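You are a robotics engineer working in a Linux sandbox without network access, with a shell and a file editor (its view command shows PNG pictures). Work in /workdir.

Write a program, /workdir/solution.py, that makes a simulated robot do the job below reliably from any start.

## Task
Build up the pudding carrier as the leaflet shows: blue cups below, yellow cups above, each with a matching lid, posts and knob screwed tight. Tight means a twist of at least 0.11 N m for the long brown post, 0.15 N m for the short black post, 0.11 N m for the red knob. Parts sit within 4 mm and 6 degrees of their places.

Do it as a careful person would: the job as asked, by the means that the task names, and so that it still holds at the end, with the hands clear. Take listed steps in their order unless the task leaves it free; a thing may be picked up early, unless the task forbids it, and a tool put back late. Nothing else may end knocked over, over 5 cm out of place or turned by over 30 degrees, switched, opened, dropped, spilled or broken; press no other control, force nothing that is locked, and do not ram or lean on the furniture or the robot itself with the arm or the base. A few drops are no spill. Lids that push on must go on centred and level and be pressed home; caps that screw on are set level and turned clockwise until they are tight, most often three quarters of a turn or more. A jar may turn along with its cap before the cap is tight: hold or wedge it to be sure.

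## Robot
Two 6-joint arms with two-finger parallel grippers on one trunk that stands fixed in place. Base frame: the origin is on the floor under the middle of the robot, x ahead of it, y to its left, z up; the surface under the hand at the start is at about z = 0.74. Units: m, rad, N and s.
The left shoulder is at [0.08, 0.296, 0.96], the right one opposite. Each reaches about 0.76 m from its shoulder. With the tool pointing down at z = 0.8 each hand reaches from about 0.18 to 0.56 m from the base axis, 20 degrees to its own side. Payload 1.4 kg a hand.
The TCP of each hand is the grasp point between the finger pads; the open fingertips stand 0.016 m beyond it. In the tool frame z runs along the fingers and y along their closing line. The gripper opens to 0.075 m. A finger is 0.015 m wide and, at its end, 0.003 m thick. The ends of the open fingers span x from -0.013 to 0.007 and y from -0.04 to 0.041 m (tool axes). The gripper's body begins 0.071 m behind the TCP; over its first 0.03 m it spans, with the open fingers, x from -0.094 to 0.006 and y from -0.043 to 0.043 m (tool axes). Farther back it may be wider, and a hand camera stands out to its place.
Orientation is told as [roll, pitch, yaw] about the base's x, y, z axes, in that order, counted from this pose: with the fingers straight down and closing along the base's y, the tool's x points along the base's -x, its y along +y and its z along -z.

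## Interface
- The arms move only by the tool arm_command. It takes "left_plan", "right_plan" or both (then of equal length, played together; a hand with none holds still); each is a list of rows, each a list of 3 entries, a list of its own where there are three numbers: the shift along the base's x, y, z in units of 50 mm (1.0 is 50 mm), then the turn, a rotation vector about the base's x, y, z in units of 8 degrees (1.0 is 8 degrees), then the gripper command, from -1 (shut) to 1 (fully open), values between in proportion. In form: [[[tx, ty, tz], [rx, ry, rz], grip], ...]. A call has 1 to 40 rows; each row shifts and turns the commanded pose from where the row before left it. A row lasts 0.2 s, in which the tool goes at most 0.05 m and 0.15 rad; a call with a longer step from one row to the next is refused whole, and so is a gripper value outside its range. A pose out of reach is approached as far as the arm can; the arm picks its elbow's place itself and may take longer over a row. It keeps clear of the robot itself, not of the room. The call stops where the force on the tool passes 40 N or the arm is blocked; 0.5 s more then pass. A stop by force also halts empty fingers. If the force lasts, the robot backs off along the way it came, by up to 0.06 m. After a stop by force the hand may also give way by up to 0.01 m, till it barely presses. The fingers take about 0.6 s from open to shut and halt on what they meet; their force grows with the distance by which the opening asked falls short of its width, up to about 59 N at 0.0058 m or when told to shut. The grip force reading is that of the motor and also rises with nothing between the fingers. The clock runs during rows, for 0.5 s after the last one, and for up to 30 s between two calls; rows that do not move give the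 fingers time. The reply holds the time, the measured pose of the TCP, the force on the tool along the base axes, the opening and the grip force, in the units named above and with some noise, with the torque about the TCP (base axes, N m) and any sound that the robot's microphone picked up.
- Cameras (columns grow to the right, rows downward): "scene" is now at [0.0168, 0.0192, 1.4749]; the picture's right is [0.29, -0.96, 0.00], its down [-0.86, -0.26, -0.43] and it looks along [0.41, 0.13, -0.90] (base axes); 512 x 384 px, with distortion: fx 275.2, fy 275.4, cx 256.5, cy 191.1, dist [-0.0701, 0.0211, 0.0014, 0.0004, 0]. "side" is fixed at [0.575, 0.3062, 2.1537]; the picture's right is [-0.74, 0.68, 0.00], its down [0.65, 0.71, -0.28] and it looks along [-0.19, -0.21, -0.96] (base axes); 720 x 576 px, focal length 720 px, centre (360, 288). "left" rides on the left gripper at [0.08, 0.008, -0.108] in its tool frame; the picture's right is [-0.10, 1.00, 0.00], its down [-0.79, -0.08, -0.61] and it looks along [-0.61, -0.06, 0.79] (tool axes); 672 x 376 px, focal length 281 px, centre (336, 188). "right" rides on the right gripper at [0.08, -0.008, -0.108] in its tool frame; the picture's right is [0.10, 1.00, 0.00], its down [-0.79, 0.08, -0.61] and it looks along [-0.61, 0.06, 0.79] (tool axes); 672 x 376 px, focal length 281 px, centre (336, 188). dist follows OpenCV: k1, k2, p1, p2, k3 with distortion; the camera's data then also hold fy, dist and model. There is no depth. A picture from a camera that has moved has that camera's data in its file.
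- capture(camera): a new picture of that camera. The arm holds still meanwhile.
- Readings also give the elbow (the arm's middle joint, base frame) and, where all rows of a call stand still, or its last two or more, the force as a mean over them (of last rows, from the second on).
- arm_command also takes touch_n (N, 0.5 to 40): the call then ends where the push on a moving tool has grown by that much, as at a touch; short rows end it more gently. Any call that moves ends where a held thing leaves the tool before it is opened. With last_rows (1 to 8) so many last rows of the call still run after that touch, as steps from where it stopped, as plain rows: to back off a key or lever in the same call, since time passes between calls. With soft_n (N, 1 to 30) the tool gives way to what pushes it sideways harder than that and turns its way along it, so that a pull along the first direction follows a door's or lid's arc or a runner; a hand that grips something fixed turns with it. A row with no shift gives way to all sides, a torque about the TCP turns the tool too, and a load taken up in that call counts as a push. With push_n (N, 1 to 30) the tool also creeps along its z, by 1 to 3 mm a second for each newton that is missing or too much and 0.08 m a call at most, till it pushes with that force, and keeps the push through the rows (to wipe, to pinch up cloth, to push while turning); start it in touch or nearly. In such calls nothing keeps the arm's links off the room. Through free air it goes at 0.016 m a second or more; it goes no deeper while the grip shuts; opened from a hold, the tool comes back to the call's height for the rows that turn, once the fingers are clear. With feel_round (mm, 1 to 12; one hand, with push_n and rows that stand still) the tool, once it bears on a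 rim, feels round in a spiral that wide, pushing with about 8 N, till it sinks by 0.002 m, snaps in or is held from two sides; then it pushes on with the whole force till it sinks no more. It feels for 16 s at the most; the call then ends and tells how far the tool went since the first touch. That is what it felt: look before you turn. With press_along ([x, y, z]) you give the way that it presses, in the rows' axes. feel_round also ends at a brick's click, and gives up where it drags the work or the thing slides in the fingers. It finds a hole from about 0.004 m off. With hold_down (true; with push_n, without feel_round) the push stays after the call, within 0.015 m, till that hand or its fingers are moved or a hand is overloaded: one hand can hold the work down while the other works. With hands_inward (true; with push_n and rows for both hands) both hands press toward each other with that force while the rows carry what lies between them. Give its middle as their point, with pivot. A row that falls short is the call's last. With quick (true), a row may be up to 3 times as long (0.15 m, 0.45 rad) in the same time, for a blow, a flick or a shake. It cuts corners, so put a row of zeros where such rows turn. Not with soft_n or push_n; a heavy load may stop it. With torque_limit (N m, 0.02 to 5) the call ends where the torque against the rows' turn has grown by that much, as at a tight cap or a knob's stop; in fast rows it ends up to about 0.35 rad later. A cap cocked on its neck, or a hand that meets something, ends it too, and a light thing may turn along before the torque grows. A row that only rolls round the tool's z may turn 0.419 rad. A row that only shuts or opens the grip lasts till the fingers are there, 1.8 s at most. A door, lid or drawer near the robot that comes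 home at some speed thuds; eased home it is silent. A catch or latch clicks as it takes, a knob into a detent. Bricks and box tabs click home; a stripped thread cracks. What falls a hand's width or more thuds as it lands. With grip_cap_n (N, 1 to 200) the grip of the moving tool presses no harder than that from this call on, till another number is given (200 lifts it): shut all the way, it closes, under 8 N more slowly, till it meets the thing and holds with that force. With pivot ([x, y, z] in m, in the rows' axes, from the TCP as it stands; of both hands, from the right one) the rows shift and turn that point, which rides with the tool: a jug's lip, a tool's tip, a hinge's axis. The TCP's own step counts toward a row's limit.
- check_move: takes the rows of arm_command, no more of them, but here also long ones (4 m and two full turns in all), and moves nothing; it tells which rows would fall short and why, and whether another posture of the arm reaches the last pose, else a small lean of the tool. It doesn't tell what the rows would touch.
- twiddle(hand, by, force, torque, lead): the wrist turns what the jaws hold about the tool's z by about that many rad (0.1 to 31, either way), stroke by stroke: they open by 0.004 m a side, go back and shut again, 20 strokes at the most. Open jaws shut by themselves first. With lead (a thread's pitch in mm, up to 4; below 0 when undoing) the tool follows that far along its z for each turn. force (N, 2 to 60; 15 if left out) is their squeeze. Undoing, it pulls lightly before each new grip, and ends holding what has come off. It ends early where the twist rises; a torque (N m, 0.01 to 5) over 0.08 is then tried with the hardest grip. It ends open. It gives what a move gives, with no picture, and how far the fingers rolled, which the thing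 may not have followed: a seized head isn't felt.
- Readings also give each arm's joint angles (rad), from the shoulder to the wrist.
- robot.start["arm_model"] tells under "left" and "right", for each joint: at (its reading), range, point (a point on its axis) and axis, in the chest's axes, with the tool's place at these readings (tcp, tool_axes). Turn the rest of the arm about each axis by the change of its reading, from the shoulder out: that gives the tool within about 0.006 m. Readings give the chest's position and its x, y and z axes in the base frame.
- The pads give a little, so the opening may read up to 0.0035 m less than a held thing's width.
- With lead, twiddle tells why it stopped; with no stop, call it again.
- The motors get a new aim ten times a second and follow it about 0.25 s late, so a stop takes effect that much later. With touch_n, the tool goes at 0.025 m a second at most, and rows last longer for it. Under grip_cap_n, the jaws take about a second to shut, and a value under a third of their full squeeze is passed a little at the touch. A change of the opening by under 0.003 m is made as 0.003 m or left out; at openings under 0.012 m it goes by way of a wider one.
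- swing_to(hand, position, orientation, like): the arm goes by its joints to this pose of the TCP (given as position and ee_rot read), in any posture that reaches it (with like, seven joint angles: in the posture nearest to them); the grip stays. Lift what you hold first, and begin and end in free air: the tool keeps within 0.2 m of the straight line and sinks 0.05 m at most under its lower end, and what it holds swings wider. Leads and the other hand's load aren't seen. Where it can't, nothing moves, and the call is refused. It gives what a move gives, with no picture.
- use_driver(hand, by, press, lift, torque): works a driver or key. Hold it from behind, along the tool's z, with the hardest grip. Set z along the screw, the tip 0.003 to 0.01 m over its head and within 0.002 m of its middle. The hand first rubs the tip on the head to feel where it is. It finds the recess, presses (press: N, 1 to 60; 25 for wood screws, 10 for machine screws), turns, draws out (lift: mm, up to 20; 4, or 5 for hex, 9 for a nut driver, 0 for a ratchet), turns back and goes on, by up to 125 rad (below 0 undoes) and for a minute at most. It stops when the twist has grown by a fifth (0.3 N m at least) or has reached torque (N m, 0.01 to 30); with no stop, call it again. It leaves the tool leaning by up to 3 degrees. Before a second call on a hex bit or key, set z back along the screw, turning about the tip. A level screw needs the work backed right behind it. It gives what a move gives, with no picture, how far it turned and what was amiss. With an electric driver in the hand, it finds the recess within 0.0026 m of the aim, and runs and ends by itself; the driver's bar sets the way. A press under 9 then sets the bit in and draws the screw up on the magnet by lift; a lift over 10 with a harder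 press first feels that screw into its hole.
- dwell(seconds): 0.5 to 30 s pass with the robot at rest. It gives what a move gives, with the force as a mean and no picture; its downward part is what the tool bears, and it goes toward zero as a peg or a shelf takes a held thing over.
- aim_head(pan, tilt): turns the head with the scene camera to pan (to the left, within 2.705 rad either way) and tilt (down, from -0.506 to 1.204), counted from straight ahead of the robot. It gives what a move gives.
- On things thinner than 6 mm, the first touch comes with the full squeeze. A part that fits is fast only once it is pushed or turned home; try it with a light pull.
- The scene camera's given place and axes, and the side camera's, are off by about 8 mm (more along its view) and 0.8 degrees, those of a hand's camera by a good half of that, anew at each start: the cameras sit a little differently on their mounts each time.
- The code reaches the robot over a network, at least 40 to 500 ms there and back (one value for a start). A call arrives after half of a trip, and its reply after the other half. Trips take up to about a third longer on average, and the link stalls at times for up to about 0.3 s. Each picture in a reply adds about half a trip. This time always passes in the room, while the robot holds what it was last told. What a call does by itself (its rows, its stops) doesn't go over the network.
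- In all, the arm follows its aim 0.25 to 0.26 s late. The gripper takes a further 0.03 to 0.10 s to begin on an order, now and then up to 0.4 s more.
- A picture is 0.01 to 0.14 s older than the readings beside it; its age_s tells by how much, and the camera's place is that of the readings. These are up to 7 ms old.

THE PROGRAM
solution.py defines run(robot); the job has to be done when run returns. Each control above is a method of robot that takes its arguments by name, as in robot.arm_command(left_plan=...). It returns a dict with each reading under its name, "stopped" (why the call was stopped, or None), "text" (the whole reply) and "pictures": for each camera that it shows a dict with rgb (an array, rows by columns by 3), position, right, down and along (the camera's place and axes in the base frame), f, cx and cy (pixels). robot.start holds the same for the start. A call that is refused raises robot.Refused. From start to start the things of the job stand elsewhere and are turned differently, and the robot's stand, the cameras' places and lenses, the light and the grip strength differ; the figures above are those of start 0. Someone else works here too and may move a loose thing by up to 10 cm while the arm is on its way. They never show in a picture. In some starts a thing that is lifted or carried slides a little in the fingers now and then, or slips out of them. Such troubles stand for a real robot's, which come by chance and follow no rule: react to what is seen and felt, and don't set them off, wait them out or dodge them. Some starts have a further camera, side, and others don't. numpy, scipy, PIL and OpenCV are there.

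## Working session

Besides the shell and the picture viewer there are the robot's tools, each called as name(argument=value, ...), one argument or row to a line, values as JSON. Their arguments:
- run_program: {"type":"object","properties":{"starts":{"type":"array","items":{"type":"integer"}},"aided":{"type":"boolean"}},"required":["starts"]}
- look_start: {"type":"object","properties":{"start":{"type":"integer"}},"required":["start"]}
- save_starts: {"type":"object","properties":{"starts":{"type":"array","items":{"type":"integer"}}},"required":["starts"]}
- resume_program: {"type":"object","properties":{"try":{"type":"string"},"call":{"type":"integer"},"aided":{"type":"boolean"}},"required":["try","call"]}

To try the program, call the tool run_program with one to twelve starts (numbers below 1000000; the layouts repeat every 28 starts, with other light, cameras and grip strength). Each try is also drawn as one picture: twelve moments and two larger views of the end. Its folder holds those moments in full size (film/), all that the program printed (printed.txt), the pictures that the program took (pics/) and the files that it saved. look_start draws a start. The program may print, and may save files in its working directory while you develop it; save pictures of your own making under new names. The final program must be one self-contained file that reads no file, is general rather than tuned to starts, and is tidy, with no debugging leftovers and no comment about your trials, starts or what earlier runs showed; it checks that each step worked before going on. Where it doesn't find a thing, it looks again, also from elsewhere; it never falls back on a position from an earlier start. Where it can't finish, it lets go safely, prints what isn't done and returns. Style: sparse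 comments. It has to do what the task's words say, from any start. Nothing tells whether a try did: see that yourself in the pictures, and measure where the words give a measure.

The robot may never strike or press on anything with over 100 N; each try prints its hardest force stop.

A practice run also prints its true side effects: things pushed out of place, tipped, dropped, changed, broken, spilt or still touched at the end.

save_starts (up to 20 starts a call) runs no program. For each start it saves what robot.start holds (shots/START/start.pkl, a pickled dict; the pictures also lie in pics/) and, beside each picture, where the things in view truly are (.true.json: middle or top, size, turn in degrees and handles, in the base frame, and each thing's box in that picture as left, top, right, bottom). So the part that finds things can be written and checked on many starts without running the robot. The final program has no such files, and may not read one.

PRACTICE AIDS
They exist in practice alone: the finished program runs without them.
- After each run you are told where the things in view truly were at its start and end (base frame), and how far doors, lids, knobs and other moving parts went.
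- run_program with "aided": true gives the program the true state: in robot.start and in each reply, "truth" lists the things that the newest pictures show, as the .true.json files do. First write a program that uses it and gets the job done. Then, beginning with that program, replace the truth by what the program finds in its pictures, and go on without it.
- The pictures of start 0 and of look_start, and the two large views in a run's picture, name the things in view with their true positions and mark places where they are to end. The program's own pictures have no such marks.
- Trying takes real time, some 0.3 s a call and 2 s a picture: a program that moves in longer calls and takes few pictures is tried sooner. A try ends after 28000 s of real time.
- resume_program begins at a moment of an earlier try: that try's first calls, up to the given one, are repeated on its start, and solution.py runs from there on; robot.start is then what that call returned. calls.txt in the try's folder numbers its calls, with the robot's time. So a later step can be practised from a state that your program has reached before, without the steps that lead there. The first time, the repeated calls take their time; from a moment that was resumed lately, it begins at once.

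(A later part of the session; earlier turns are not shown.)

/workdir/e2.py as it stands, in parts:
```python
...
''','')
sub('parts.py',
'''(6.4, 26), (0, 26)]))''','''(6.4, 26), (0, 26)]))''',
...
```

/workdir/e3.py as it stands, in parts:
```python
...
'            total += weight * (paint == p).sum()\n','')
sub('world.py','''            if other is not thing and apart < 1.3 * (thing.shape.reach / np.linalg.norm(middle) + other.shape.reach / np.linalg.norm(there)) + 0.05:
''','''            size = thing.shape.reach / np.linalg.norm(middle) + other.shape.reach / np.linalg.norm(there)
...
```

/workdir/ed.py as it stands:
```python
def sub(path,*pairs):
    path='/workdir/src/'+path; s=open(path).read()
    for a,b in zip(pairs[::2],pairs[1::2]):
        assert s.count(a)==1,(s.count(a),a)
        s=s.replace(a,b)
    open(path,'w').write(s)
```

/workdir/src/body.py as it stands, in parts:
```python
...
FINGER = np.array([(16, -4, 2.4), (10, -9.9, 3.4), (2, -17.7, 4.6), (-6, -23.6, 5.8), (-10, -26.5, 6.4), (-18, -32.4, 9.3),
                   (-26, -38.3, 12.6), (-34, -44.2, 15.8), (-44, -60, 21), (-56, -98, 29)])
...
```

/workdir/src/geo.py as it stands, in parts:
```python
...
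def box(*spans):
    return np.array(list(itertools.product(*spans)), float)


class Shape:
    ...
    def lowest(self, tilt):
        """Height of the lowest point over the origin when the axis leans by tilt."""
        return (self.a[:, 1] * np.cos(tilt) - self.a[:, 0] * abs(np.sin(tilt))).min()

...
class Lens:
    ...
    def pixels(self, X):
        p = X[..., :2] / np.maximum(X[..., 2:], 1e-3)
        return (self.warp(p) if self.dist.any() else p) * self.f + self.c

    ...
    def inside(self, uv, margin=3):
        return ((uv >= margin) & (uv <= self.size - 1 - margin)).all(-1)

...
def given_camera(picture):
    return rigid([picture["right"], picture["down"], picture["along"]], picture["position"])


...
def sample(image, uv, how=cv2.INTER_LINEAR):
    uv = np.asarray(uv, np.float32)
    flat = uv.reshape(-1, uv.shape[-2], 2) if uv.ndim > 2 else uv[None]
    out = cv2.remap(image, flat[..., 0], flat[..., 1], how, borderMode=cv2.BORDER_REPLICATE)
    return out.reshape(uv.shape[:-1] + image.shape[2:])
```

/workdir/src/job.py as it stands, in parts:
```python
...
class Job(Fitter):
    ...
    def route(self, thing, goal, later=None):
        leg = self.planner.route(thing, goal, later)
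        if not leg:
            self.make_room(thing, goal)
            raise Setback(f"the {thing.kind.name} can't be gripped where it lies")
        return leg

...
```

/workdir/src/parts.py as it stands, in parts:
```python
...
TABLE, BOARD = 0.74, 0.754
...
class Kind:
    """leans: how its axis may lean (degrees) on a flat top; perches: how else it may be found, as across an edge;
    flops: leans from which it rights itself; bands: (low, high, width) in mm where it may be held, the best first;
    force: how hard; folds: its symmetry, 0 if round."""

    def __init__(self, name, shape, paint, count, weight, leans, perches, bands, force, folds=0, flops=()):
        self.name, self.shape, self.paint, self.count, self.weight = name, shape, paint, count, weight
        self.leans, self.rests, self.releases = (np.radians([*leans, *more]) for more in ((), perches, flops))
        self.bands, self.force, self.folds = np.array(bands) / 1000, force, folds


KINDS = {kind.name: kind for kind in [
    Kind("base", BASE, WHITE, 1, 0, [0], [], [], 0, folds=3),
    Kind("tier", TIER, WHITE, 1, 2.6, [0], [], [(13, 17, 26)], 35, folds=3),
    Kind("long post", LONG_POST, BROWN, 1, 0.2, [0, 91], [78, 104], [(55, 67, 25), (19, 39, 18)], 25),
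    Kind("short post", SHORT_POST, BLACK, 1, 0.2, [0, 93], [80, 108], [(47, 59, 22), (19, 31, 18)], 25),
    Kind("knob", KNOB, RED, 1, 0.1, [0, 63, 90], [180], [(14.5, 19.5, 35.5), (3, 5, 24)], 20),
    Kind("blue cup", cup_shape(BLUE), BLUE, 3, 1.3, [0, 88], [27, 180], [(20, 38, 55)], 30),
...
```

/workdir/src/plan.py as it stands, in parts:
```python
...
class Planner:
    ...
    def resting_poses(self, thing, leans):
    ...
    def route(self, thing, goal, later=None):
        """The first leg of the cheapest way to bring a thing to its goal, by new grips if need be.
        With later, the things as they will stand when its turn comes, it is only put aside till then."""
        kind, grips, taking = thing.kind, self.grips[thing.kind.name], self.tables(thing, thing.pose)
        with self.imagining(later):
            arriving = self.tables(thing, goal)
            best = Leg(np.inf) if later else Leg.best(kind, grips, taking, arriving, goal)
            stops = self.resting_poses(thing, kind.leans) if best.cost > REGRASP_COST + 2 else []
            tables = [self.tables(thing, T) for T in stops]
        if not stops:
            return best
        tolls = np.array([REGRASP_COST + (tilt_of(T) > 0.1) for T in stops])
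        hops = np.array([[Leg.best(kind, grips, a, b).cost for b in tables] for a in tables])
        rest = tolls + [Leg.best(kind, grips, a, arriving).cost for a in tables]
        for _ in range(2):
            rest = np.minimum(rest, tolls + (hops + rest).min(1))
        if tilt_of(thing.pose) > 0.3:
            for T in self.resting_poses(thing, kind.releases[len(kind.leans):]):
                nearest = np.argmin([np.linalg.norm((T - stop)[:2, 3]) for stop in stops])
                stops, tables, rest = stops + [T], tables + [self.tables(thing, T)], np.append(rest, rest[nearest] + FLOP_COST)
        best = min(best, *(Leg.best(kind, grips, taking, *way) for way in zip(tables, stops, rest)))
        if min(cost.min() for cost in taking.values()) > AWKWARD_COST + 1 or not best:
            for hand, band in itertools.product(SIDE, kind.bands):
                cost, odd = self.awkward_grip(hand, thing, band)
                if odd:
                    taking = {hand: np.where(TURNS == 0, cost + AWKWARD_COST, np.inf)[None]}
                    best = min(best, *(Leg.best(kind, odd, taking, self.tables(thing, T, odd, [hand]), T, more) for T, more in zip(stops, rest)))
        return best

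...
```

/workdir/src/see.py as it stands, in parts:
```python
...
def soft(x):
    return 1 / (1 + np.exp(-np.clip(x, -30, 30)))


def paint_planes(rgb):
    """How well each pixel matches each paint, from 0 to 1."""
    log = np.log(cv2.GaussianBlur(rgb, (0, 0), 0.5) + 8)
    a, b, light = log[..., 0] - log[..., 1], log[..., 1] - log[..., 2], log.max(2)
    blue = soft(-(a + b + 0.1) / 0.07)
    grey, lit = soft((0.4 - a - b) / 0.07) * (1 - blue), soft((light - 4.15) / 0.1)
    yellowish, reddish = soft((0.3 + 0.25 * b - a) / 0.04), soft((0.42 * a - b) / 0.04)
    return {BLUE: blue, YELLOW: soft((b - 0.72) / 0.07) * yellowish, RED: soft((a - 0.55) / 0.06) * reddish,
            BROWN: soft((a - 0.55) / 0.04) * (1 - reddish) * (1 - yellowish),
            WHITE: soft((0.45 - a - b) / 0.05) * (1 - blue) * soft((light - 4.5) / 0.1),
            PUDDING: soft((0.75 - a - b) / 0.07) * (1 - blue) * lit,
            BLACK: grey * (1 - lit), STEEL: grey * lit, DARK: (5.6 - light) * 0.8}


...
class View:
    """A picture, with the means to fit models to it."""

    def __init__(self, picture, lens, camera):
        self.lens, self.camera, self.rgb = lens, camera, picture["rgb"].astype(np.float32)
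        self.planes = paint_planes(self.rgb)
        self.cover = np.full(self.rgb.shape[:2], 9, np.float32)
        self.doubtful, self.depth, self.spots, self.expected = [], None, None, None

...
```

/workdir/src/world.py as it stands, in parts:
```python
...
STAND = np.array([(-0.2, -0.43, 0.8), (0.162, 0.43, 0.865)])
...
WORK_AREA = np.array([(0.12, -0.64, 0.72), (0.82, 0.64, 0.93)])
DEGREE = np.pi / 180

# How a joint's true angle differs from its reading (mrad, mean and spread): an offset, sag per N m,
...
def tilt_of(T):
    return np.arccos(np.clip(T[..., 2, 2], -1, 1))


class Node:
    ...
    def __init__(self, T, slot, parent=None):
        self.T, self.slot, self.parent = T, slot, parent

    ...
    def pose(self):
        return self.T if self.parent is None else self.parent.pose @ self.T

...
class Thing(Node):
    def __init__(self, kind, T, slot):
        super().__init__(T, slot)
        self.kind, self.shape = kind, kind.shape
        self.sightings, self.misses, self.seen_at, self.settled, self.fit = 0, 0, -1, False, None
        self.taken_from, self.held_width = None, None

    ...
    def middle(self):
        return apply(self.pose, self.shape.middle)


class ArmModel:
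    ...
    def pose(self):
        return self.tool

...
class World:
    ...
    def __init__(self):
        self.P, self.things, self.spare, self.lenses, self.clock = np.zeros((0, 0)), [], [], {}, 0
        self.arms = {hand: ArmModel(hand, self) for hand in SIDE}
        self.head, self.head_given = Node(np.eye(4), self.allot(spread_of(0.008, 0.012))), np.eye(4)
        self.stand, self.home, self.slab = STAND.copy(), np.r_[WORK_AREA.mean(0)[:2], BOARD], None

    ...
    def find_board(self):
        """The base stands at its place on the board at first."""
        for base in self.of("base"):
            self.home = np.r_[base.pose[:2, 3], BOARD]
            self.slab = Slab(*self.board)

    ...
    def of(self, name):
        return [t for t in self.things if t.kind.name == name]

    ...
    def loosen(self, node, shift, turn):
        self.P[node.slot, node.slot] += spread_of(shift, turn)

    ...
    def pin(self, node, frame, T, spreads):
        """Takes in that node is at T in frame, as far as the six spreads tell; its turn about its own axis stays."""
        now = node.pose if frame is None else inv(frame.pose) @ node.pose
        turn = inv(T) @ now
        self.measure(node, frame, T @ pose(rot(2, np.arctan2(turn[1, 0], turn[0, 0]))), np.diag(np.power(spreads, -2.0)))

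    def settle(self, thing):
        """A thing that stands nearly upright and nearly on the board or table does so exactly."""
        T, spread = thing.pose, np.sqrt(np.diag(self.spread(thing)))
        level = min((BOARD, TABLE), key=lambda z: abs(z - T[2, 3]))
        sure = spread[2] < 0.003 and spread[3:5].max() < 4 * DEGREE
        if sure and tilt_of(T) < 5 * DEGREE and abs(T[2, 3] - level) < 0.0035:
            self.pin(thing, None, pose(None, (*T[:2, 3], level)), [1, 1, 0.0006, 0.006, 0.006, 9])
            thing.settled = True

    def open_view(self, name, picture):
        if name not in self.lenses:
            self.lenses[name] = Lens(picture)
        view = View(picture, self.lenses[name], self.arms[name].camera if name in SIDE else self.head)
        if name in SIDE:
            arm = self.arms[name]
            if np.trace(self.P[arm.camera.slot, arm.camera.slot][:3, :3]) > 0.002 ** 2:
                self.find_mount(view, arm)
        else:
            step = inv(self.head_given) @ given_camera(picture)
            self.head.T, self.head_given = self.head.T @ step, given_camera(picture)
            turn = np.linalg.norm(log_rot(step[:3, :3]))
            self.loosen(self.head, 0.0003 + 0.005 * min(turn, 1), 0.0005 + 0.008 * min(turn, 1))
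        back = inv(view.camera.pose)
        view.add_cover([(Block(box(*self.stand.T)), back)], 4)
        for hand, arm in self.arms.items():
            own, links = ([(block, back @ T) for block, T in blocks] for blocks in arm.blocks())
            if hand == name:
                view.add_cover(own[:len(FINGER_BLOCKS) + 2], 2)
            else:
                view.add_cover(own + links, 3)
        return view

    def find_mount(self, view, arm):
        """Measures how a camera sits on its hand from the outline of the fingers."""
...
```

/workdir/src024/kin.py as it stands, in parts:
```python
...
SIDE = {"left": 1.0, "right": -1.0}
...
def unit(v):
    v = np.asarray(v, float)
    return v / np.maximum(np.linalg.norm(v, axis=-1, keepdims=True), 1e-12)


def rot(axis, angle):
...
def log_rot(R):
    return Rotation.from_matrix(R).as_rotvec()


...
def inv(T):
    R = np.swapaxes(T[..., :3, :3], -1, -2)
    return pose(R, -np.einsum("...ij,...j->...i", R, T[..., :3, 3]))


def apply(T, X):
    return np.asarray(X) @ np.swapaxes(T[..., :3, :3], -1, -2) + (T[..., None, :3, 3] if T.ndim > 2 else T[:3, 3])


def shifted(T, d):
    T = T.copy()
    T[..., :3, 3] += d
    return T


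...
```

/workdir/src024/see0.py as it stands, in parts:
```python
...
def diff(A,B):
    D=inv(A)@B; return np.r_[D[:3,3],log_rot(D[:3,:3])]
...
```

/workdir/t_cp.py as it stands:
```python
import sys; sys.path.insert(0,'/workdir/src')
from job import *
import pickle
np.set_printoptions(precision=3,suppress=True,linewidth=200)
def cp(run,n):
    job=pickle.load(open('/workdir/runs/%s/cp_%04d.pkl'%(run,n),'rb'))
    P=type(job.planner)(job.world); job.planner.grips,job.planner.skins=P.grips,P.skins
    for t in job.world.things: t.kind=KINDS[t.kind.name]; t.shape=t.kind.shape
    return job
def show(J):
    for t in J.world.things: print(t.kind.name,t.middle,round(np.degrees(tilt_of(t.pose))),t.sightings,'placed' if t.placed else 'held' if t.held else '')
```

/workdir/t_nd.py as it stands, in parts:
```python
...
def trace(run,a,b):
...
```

```bash
cd /workdir && python - <<'E'
from ed import sub
sub('geo.py','''    uv = np.asarray(uv, np.float32)
    flat =''','''    uv = np.asarray(uv, np.float32)
    if not uv.size:
        return np.zeros(uv.shape[:-1] + image.shape[2:], image.dtype)
    flat =''')
sub('see.py','''    def __init__(self, picture, lens, camera):
        self.lens, self.camera, self.rgb = lens, camera, picture["rgb"].astype(np.float32)
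''','''    def __init__(self, rgb, lens, camera):
        self.lens, self.camera, self.rgb = lens, camera, rgb
''','BROWN: soft((a - 0.55) / 0.04)','BROWN: soft((a - 0.54) / 0.035)')
sub('world.py','''        view = View(picture, self.lenses[name], self.arms[name].camera if name in SIDE else self.head)
        if name in SIDE:
            arm = self.arms[name]
            if np.trace(self.P[arm.camera.slot, arm.camera.slot][:3, :3]) > 0.002 ** 2:
                self.find_mount(view, arm)
        else:
            step = inv(self.head_given) @ given_camera(picture)
            self.head.T, self.head_given = self.head.T @ step, given_camera(picture)
            turn = np.linalg.norm(log_rot(step[:3, :3]))
            self.loosen(self.head, 0.0003 + 0.005 * min(turn, 1), 0.0005 + 0.008 * min(turn, 1))
        back = inv(view.camera.pose)
''','''        if name not in SIDE:
            step = inv(self.head_given) @ given_camera(picture)
            self.head.T, self.head_given = self.head.T @ step, given_camera(picture)
            turn = np.linalg.norm(log_rot(step[:3, :3]))
            self.loosen(self.head, 0.0003 + 0.005 * min(turn, 1), 0.0005 + 0.008 * min(turn, 1))
        camera = self.arms[name].camera if name in SIDE else self.head
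        view = View(self.balanced(name, picture["rgb"].astype(np.float32), camera), self.lenses[name], camera)
        if name in SIDE and np.trace(self.P[camera.slot, camera.slot][:3, :3]) > 0.002 ** 2:
            self.find_mount(view, self.arms[name])
        back = inv(camera.pose)
''','''    def open_view(self, name, picture):
''','''    def balanced(self, name, rgb, camera):
        """A picture without its camera's colour cast, going by how the board's wood has looked to that camera so far."""
        (low, high), lens = self.board, self.lenses[name]
        X = apply(inv(camera.pose), box(*np.linspace(low[:2] + 0.02, high[:2] - 0.02, 24).T, [BOARD]))
        colours = sample(rgb, lens.pixels(X))[lens.inside(lens.pixels(X)) & (X[:, 2] > 0.05)]
        wooden = (np.abs(np.diff(np.log((colours + 8) / (WOOD + 8)))).max(1) < 0.2) & (colours[:, 0] > 35)
        self.wood[name] = np.r_[self.wood.get(name, np.tile(WOOD, (10, 1))), colours[wooden]][:6000]
        gain = WOOD / np.median(self.wood[name], 0)
        return np.minimum(rgb * gain, 255 * gain.min())

    def open_view(self, name, picture):
''','''DEGREE = np.pi / 180
''','''WOOD = np.array([113, 82, 50], np.float32)
DEGREE = np.pi / 180
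''','''self.P, self.things, self.spare, self.lenses, self.clock = np.zeros((0, 0)), [], [], {}, 0''','''self.P, self.things, self.spare, self.lenses, self.wood, self.clock = np.zeros((0, 0)), [], [], {}, {}, 0''')
E
sed -i "s/    return job/    job.world.__dict__.setdefault('wood',{})\n    return job/" t_cp.py; cat src/body.py; ls runs/022_start14/*.pkl | tr '\n' ' '; sed -n 193,240p runs/022_start14/dev.txt | cut -c1-170
```

```text
from parts import *

# A finger in the tool frame (mm): z, the pad's back edge in x, the finger's thickness.
FINGER = np.array([(16, -4, 2.4), (10, -9.9, 3.4), (2, -17.7, 4.6), (-6, -23.6, 5.8), (-10, -26.5, 6.4), (-18, -32.4, 9.3),
                   (-26, -38.3, 12.6), (-34, -44.2, 15.8), (-44, -60, 21), (-56, -98, 29)])
FINGER_FRONT, TOE = 7.0, 0.02
LINK_RADII = 0.05, 0.04, 0.042


def camera_mount(hand):
    s = SIDE[hand]
    return rigid([(-0.0975 * s, 0.9952, 0), (-0.7871, -0.0772 * s, -0.612), (-0.609, -0.0596 * s, 0.7909)],
                 (0.0798, 0.0077 * s, -0.1082 if s > 0 else -0.1071))


def finger_corners(rows, side):
    return np.array([(x, side * (TOE * (16 - z) + y), z) for z, back, thick in rows
                     for x, y in ((back, 0), (back, 0.7 * thick), (FINGER_FRONT, 0), (FINGER_FRONT, thick))]) / 1000


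FINGER_BLOCKS = [(side, Block(finger_corners(FINGER[rows], side)))
                 for side in (-1, 1) for rows in ([0, 2, 4], [4, 7], [7, 8], [8, 9])]
HAND_BLOCKS = [Block(points / 1000) for points in (
    box((-100, 9), (-50, 50), (-88, -68)), box((-8, 9), (-50, 50), (-68, -53)), rod((-44, 0, -88), (-44, 0, -215), 31),
    box((-15, 75), (-10, 10), (-128, -116)), box((71, 101), (-22, 22), (-137, -106)))]


def hand_blocks(T, width):
    fingers = [(block, T @ pose(None, (0, side * width / 2, 0))) for side, block in FINGER_BLOCKS]
    return fingers + [(block, T) for block in HAND_BLOCKS]


def finger_outline(width):
    """Points, tangents and inward directions along those edges of the fingers that their own camera sees."""
    z, back, thick = FINGER[:8].T
    lines = [(np.c_[back, 0 * z, z][:7], (1, 0, 0)), (np.c_[FINGER_FRONT + 0 * z, thick, z], (0, -1, 0)),
             (np.array([(5.5, 0.3, 16.1), (-2.5, 0, 16.1)]), (0, 0, -1))]
    out = []
    for side, (edge, inward) in itertools.product((-1, 1), lines):
        edge = (edge / 1000 + np.outer(width / 2 + TOE * (0.016 - edge[:, 2] / 1000), (0, 1, 0))) * (1, side, 1)
        for a, b in zip(edge, edge[1:]):
            out += [[a + (b - a) * t, unit(b - a), np.multiply(inward, (1, side, 1))] for t in (0.2, 0.4, 0.6, 0.8)]
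    return np.swapaxes(out, 0, 1)


def hand_balls():
    """Rows of centre, radius and the finger that the ball moves with (0 for none), which fill the hand."""
    balls = []
    for z in (14.5, 9, 3, -4, -12, -21, -31, -42, -56):
        back, thick = (np.interp(-z, -FINGER[:, 0], FINGER[:, k]) for k in (1, 2))
        r = thick / 2 + 0.3
        for x in np.linspace(back + r, FINGER_FRONT - r, int((FINGER_FRONT - back) / max(7, 1.8 * r)) + 2):
            balls += [(x, side * (TOE * (16 - z) + thick / 2), z, r, side) for side in (-1, 1)]
    balls += [(x, y, -69, 22, 0) for x in (-81, -57, -33, -10) for y in (-33, 0, 33)]
    balls += [(-44, 0, z, 34, 0) for z in (-105, -140, -175, -205)] + [(-84, 0, -97, 20, 0)]
    balls += [(x, 0, -122, 12, 0) for x in (5, 25, 45, 62)] + [(86, y, -121, 21, 0) for y in (-8, 8)]
    return np.array(balls) / (1000, 1000, 1000, 1000, 1)


HAND_BALLS = hand_balls()
LINK_STEPS = np.linspace(0, 1, 6)[:, None]


def link_ends(hand, q):
    points = chain(hand, q)[0]
    return [points[..., k, :] for k in (1, 2, 3)] + [points[..., 4, :] + 0.03 * unit(points[..., 4, :] - points[..., 3, :])]


def link_balls(hand, q):
    ends = [p[..., None, :] for p in link_ends(hand, q)]
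    centres = np.concatenate([a + (b - a) * LINK_STEPS for a, b in zip(ends, ends[1:])], -2)
    return centres, np.repeat(LINK_RADII, len(LINK_STEPS))


def gravity_torques(hand, q):
    points, axes, T = chain(hand, q)
    centres = np.r_[(points[1:4] + points[2:5]) / 2, [points[4] + 0.06 * T[:3, 2]]]
    weights = np.outer([1.4, 1.0, 0.5, 0.9], -9.81 * UP)
    carried = np.array([1, 2, 3, 5]) >= np.arange(6)[:, None]
    return (np.einsum("jkc,jc->jk", np.cross(centres - points[:, None], weights), axes) * carried).sum(1)
runs/022_start14/cp_0032.pkl runs/022_start14/cp_0053.pkl runs/022_start14/cp_0166.pkl runs/022_start14/cp_0186.pkl runs/022_start14/cp_0210.pkl runs/022_start14/cp_0227.pkl runs/022_start14/cp_0248.pkl runs/022_start14/cp_0268.pkl runs/022_start14/cp_0288.pkl runs/022_start14/cp_0293.pkl runs/022_start14/cp_0317.pkl runs/022_start14/cp_0337.pkl runs/022_start14/cp_0360.pkl runs/022_start14/cp_0387.pkl runs/022_start14/cp_0407.pkl runs/022_start14/cp_0430.pkl runs/022_start14/cp_0453.pkl runs/022_start14/cp_0473.pkl runs/022_start14/cp_0485.pkl runs/022_start14/cp_0507.pkl runs/022_start14/cp_0607.pkl runs/022_start14/cp_0757.pkl runs/022_start14/cp_0897.pkl runs/022_start14/cp_0908.pkl runs/022_start14/log.pkl 606|1102   stroke 0.20   0.3 1474 trip Tz -0.01 F 52 [157, -94, -167, -118] z 103.8 base [-3.3  4.1] -2.5 tier -1.2
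607|1104 checkpoint 
607|1104 take knob right [ 0.343 -0.394  0.754] cost 9.83 tilt 179.84 tool 29.84 [0.322 0.21  0.772]
616|1128   closed 34.80 left [ 0.681 -0.6   -0.74 ]
618|1129   in hand True 0.87 [    8.3    -0.1    -5.1   535.8  -308.2 -2043.1] [ 0.5  0.5  1.  21.8 19.8  7.7]
618|1129 SETBACK the knob can't be set down as it is held
623|1138   in hand True 0.89 [    8.4    -0.1    -5.2   534.8  -310.9 -2043.6] [ 0.4  0.4  0.7 13.6 12.3  7.7]
625|1140   in hand True 0.89 [    8.4    -0.1    -5.2   535.8  -312.1 -2043.5] [ 0.4  0.4  0.7 11.8 10.8  7.7]
626|1141   down [0.45  0.629 0.906]
630|1145 take knob right [ 0.344 -0.394  0.755] cost 9.04 tilt 179.50 tool 29.51 [0.322 0.21  0.772]
636|1163   closed 35.10 left [-0.174 -1.026 -0.375]
638|1164   in hand True 0.84 [    7.2    -0.1    -5.7   740.6   -95.5 -2791.6] [ 0.5  0.5  1.  22.  20.5  8.1]
638|1164 SETBACK the knob can't be set down as it is held
643|1172   in hand True 0.88 [    7.2    -0.1    -5.7   735.8   -96.8 -2793. ] [ 0.4  0.4  0.8 13.9 12.9  8.1]
645|1174   in hand True 0.87 [    7.2    -0.1    -5.7   738.3   -98.3 -2792.6] [ 0.4  0.4  0.7 12.1 11.3  8.1]
646|1175   down [-0.682  1.333  0.17 ]
650|1179 take knob right [ 0.344 -0.393  0.755] cost 9.02 tilt 179.64 tool 29.64 [0.322 0.21  0.772]
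659|1199   closed 34.80 left [ 0.753 -0.927  1.112]
661|1201   in hand True 0.85 [   8.3   -0.1   -4.2 -593.5 -249.4 2292.2] [ 0.5  0.5  1.  19.8 22.3  8.4]
661|1201 SETBACK the knob can't be set down as it is held
666|1210   in hand True 0.88 [   8.3   -0.1   -4.2 -595.4 -248.8 2291.6] [ 0.4  0.4  0.8 12.4 14.   8.4]
668|1211   in hand True 0.88 [   8.3   -0.1   -4.2 -597.8 -248.3 2290.9] [ 0.4  0.4  0.7 10.8 12.1  8.4]
669|1213   down [-0.66   0.486 -0.281]
673|1217 take knob right [ 0.344 -0.393  0.755] cost 9.09 tilt 179.54 tool 29.54 [0.322 0.21  0.772]
682|1237   closed 35.10 left [-0.692 -0.306 -0.209]
684|1238   in hand True 0.85 [   8.9    0.    -4.4 -326.  -440.3 1277.8] [ 0.5  0.5  1.  21.3 20.7  8.8]
684|1238 SETBACK the knob can't be set down as it is held
689|1247   in hand True 0.88 [   8.9    0.    -4.4 -325.  -440.  1278. ] [ 0.4  0.4  0.7 13.4 13.   8.8]
691|1249   in hand True 0.88 [   8.9    0.    -4.4 -327.1 -441.5 1277.5] [ 0.4  0.4  0.7 11.6 11.3  8.8]
692|1250   down [ 0.287  0.625 -0.124]
696|1254 take knob right [ 0.344 -0.392  0.755] cost 9.09 tilt 179.51 tool 29.51 [0.322 0.21  0.772]
702|1272   closed 34.80 left [ 0.774 -1.18  -0.021]
704|1273   in hand True 0.85 [   7.5   -0.    -6.7 -128.1 -507.4  513.6] [ 0.5  0.5  1.  22.2 20.2  9.2]
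704|1273 SETBACK the knob can't be set down as it is held
709|1282   in hand True 0.89 [   7.5    0.    -6.7 -129.4 -507.7  513.3] [ 0.4  0.4  0.7 14.1 12.5  9.2]
711|1283   in hand True 0.87 [   7.6    0.    -6.7 -130.1 -509.   513.1] [ 0.4  0.4  0.7 12.4 11.   9.2]
712|1285   down [-1.135  1.412  0.143]
716|1289 take knob right [ 0.343 -0.392  0.755] cost 8.99 tilt 179.27 tool 29.27 [0.322 0.21  0.772]
724|1308   closed 34.80 left [ 0.79  -1.005  0.23 ]
726|1310   in hand True 0.87 [   8.2   -0.2   -5.2   62.1 -519.6 -251.3] [ 0.5  0.5  1.  20.5 20.   9.5]
728|1317   in hand True 0.76 [   9.3   -0.    -2.1   73.5 -549.5 -248.7] [  0.6   0.5   1.2  30.1  38.8 139.9]
730|1318   in hand True 0.77 [   9.4    0.    -1.9   79.9 -561.2 -246.8] [  0.5   0.5   0.9  23.1  25.2 139.9]
731|1320   down [-0.287  1.362 -0.471]
735|1324 take knob left [0.33  0.223 0.772] cost 0.53 tilt 89.80 tool 29.80 [0.468 0.055 0.923]
745|1342   closed 35.10 left [-0.185  0.098  0.348]
747|1343   in hand True 0.72 [   14.1    -0.1    15.7   258.6 -2035.5  -171.7] [  1.3   0.5   0.6  26.   34.2 139.9]
749|1349   in hand True 0.69 [   14.2    -0.2    15.8   254.6 -2016.1  -171. ] [  1.2   0.5   0.5  20.8  28.7 139.8]
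751|1351   in hand True 0.64 [   14.2    -0.2    15.8   255.4 -2006.7  -170.8] [  1.2   0.5   0.5  18.3  24.7 139.8]
```

```bash
cd /workdir && cat > t_kn.py <<'E'
from t_cp import *
J=cp('022_start14',607); W=J.world
W.stand=STAND.copy(); W.find_board(); P=J.planner; P.imagined=None; P.slack=0; P.parked=Planner(W).parked
knob=W.of('knob')[0]; goal=W.of('base')[0].pose@pose(None,(0,0,.169))
for dz in (0,-.0015,-.003):
    knob.T=shifted(knob.T,np.array([0,0,(0.7528+dz)-knob.middle[2]]))
    leg=P.route(knob,goal); T=knob.pose@leg.hold
    print(dz,leg.cost,leg.hand,'tilt',180-tilt_of(T)/DEGREE,'width',leg.width,'band mid in tool',apply(inv(leg.hold),(0,0,.017))*1000,'end tilt',tilt_of(leg.end)/DEGREE, 'x axis z',T[2,0])
    # finger outline in the plane through the knob's axis
    out=np.array([(b,0,z) for z,b,_ in FINGER[:4]][::-1]+[(7,0,16),(7,0,-6)])/1000; X=apply(leg.hold,out); d=unit(leg.hold[:3,0]*(1,1,0))
    print(np.c_[X@d,X[:,2]].T*1000)
E
python t_kn.py
```

```text
0 9.230631368160507 right tilt 56.30009533268877 width 0.024 band mid in tool [15.609  0.029 19.569] end tilt 90.0 x axis z -0.8319533684370277
[[ -0.372  -3.777  -6.13   -7.868  -1.786  16.546]
 [-29.808 -20.469  -9.546  -1.313   7.853  -4.31 ]]Traceback (most recent call last):
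  File "/workdir/t_kn.py", line 7, in <module>
    leg=P.route(knob,goal); T=knob.pose@leg.hold
                                        ^^^^^^^^
AttributeError: 'Leg' object has no attribute 'hold'
```

```bash
cd /workdir && python - <<'E'
from ed import sub
sub('parts.py','[(14.5, 19.5, 35.5), (3, 5, 24)], 20)','[(14.5, 19.5, 35.5), (3, 5, 24)], 20, flops=[110])',
 'flops: leans from which it rights itself;','flops: leans from which it tips over the right way;')
sub('plan.py','''            for T in self.resting_poses(thing, kind.releases[len(kind.leans):]):
''','''            for T in self.resting_poses(thing, [lean for lean in kind.releases[len(kind.leans):] if lean < tilt_of(thing.pose) + 0.1]):
''')
sub('world.py','''        """A thing that stands nearly upright and nearly on the board or table does so exactly."""
        T, spread = thing.pose, np.sqrt(np.diag(self.spread(thing)))
        level = min((BOARD, TABLE), key=lambda z: abs(z - T[2, 3]))
        sure = spread[2] < 0.003 and spread[3:5].max() < 4 * DEGREE
        if sure and tilt_of(T) < 5 * DEGREE and abs(T[2, 3] - level) < 0.0035:
            self.pin(thing, None, pose(None, (*T[:2, 3], level)), [1, 1, 0.0006, 0.006, 0.006, 9])
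''','''        """A thing that stands nearly level, either way up, and nearly on the board or table does so exactly."""
        T, spread = thing.pose, np.sqrt(np.diag(self.spread(thing)))
        lean = np.pi * (T[2, 2] < 0)
        level = min(np.array([BOARD, TABLE]) - thing.shape.lowest(lean), key=lambda z: abs(z - T[2, 3]))
        sure = spread[2] < 0.003 and spread[3:5].max() < 4 * DEGREE
        if sure and abs(tilt_of(T) - lean) < 5 * DEGREE and abs(T[2, 3] - level) < 0.0035:
            self.pin(thing, None, pose(rot(0, lean), (*T[:2, 3], level)), [1, 1, 0.0006, 0.006, 0.006, 9])
''')
E
python t_kn.py; python - <<'E'
import sys; sys.path.insert(0,'/workdir/src')
from job import *
k=KINDS['knob']; z=np.linspace(0,.0256,257); r=np.interp(z,[0,.008,.0115,.023,.0256],[.012,.012,.0176,.0177,.0163]); zc=(z*r*r).sum()/(r*r).sum(); print(zc)
for a in range(0,181,10): print(a, round((zc*np.cos(a*DEGREE)-k.shape.lowest(a*DEGREE))*1000,2),end=' | ')
E
```

```text
0 10.99740122814307 right tilt 19.839046826814894 width 0.0355 band mid in tool [ 0.5  0.  10. ] end tilt 110.0 x axis z 0.3393788567090646
[[-28.119 -19.839  -9.773  -2.176   8.16    0.636]
 [ 10.208  15.707  20.557  24.177  20.415  -0.258]]
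-0.0015 9.837151004471831 right tilt 52.38690487324445 width 0.024 band mid in tool [15.077 -0.085 20.652] end tilt 90.0 x axis z -0.7921063386473876
[[ -2.568  -5.289  -6.847  -7.986  -1.258  16.145]
 [-29.899 -20.339  -9.276  -0.939   7.764  -5.688]]
-0.003 9.900450854035842 right tilt 50.90668405193151 width 0.024 band mid in tool [14.842 -0.038 20.765] end tilt 90.0 x axis z -0.7761104826973555
[[ -3.591  -6.055  -7.316  -8.23   -1.271  15.767]
 [-29.704 -20.074  -8.972  -0.607   7.912  -6.006]]
0.014764749754014294
0 14.76 | 10 16.62 | 20 17.98 | 30 18.79 | 40 19.02 | 50 18.68 | 60 17.77 | 70 17.66 | 80 17.9 | 90 17.7 | 100 18.86 | 110 19.45 | 120 19.53 | 130 19.45 | 140 18.78 | 150 17.53 | 160 15.76 | 170 13.5 | 180 10.84 | 
```

```bash
cd /workdir && ls && wc -l src/*.py
```

```text
build.py
crop.py
e1.py
e2.py
e3.py
e4.py
e5.py
e6.py
ed.py
lib0.py
lint.py
m.py
m2.py
mont.py
o2.txt
old
pics
runs
shots
sol_025.py
sol_028.py
solution.py
src
src019
src021
src022
src024
start0
stub.py
stub_post.py
t.py
t_aa.py
t_br.py
t_by.py
t_cal.py
t_cal2.py
t_cal3.py
t_cal3h.py
t_cal4.py
t_col.py
t_cp.py
t_cs.py
t_cs2.py
t_cs3.py
t_fing.py
t_fit.py
t_fl.py
t_flip.py
t_fr.py
t_fs.py
t_fs2.py
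t_gh.py
t_hand.py
t_kin.py
t_kn.py
t_mv.py
t_n1.py
t_n10.py
t_n2.py
t_n3.py
t_n4.py
t_n5.py
t_n6.py
t_n7.py
t_n8.py
t_n9.py
t_nd.py
t_or.py
t_ov.py
t_p1.py
t_p2.py
t_p3.py
t_p4.py
t_p5.py
t_replay19.py
t_rp.py
t_rp_old.py
t_sc.py
t_sc2.py
t_shapefit.py
t_shapes.py
t_st.py
t_th.py
t_tp.py
t_tq.py
t_tr.py
t_tt.py
t_ty.py
t_v1.py
t_v2.py
t_v3.py
t_v9.py
t_w.py
t_w1.py
t_w2.py
tools_dump.py
tools_dump2.py
v
    80 src/body.py
    34 src/dev.py
    26 src/devlog.py
    16 src/devprobe.py
    15 src/devstate.py
    34 src/devview.py
    28 src/exp0.py
   215 src/geo.py
   130 src/geo_old.py
   160 src/handle.py
   289 src/job.py
   188 src/kin.py
   139 src/look.py
   170 src/move.py
    58 src/parts.py
   401 src/plan.py
   146 src/screw.py
   181 src/see.py
    94 src/see0.py
   550 src/world.py
  2954 total
```

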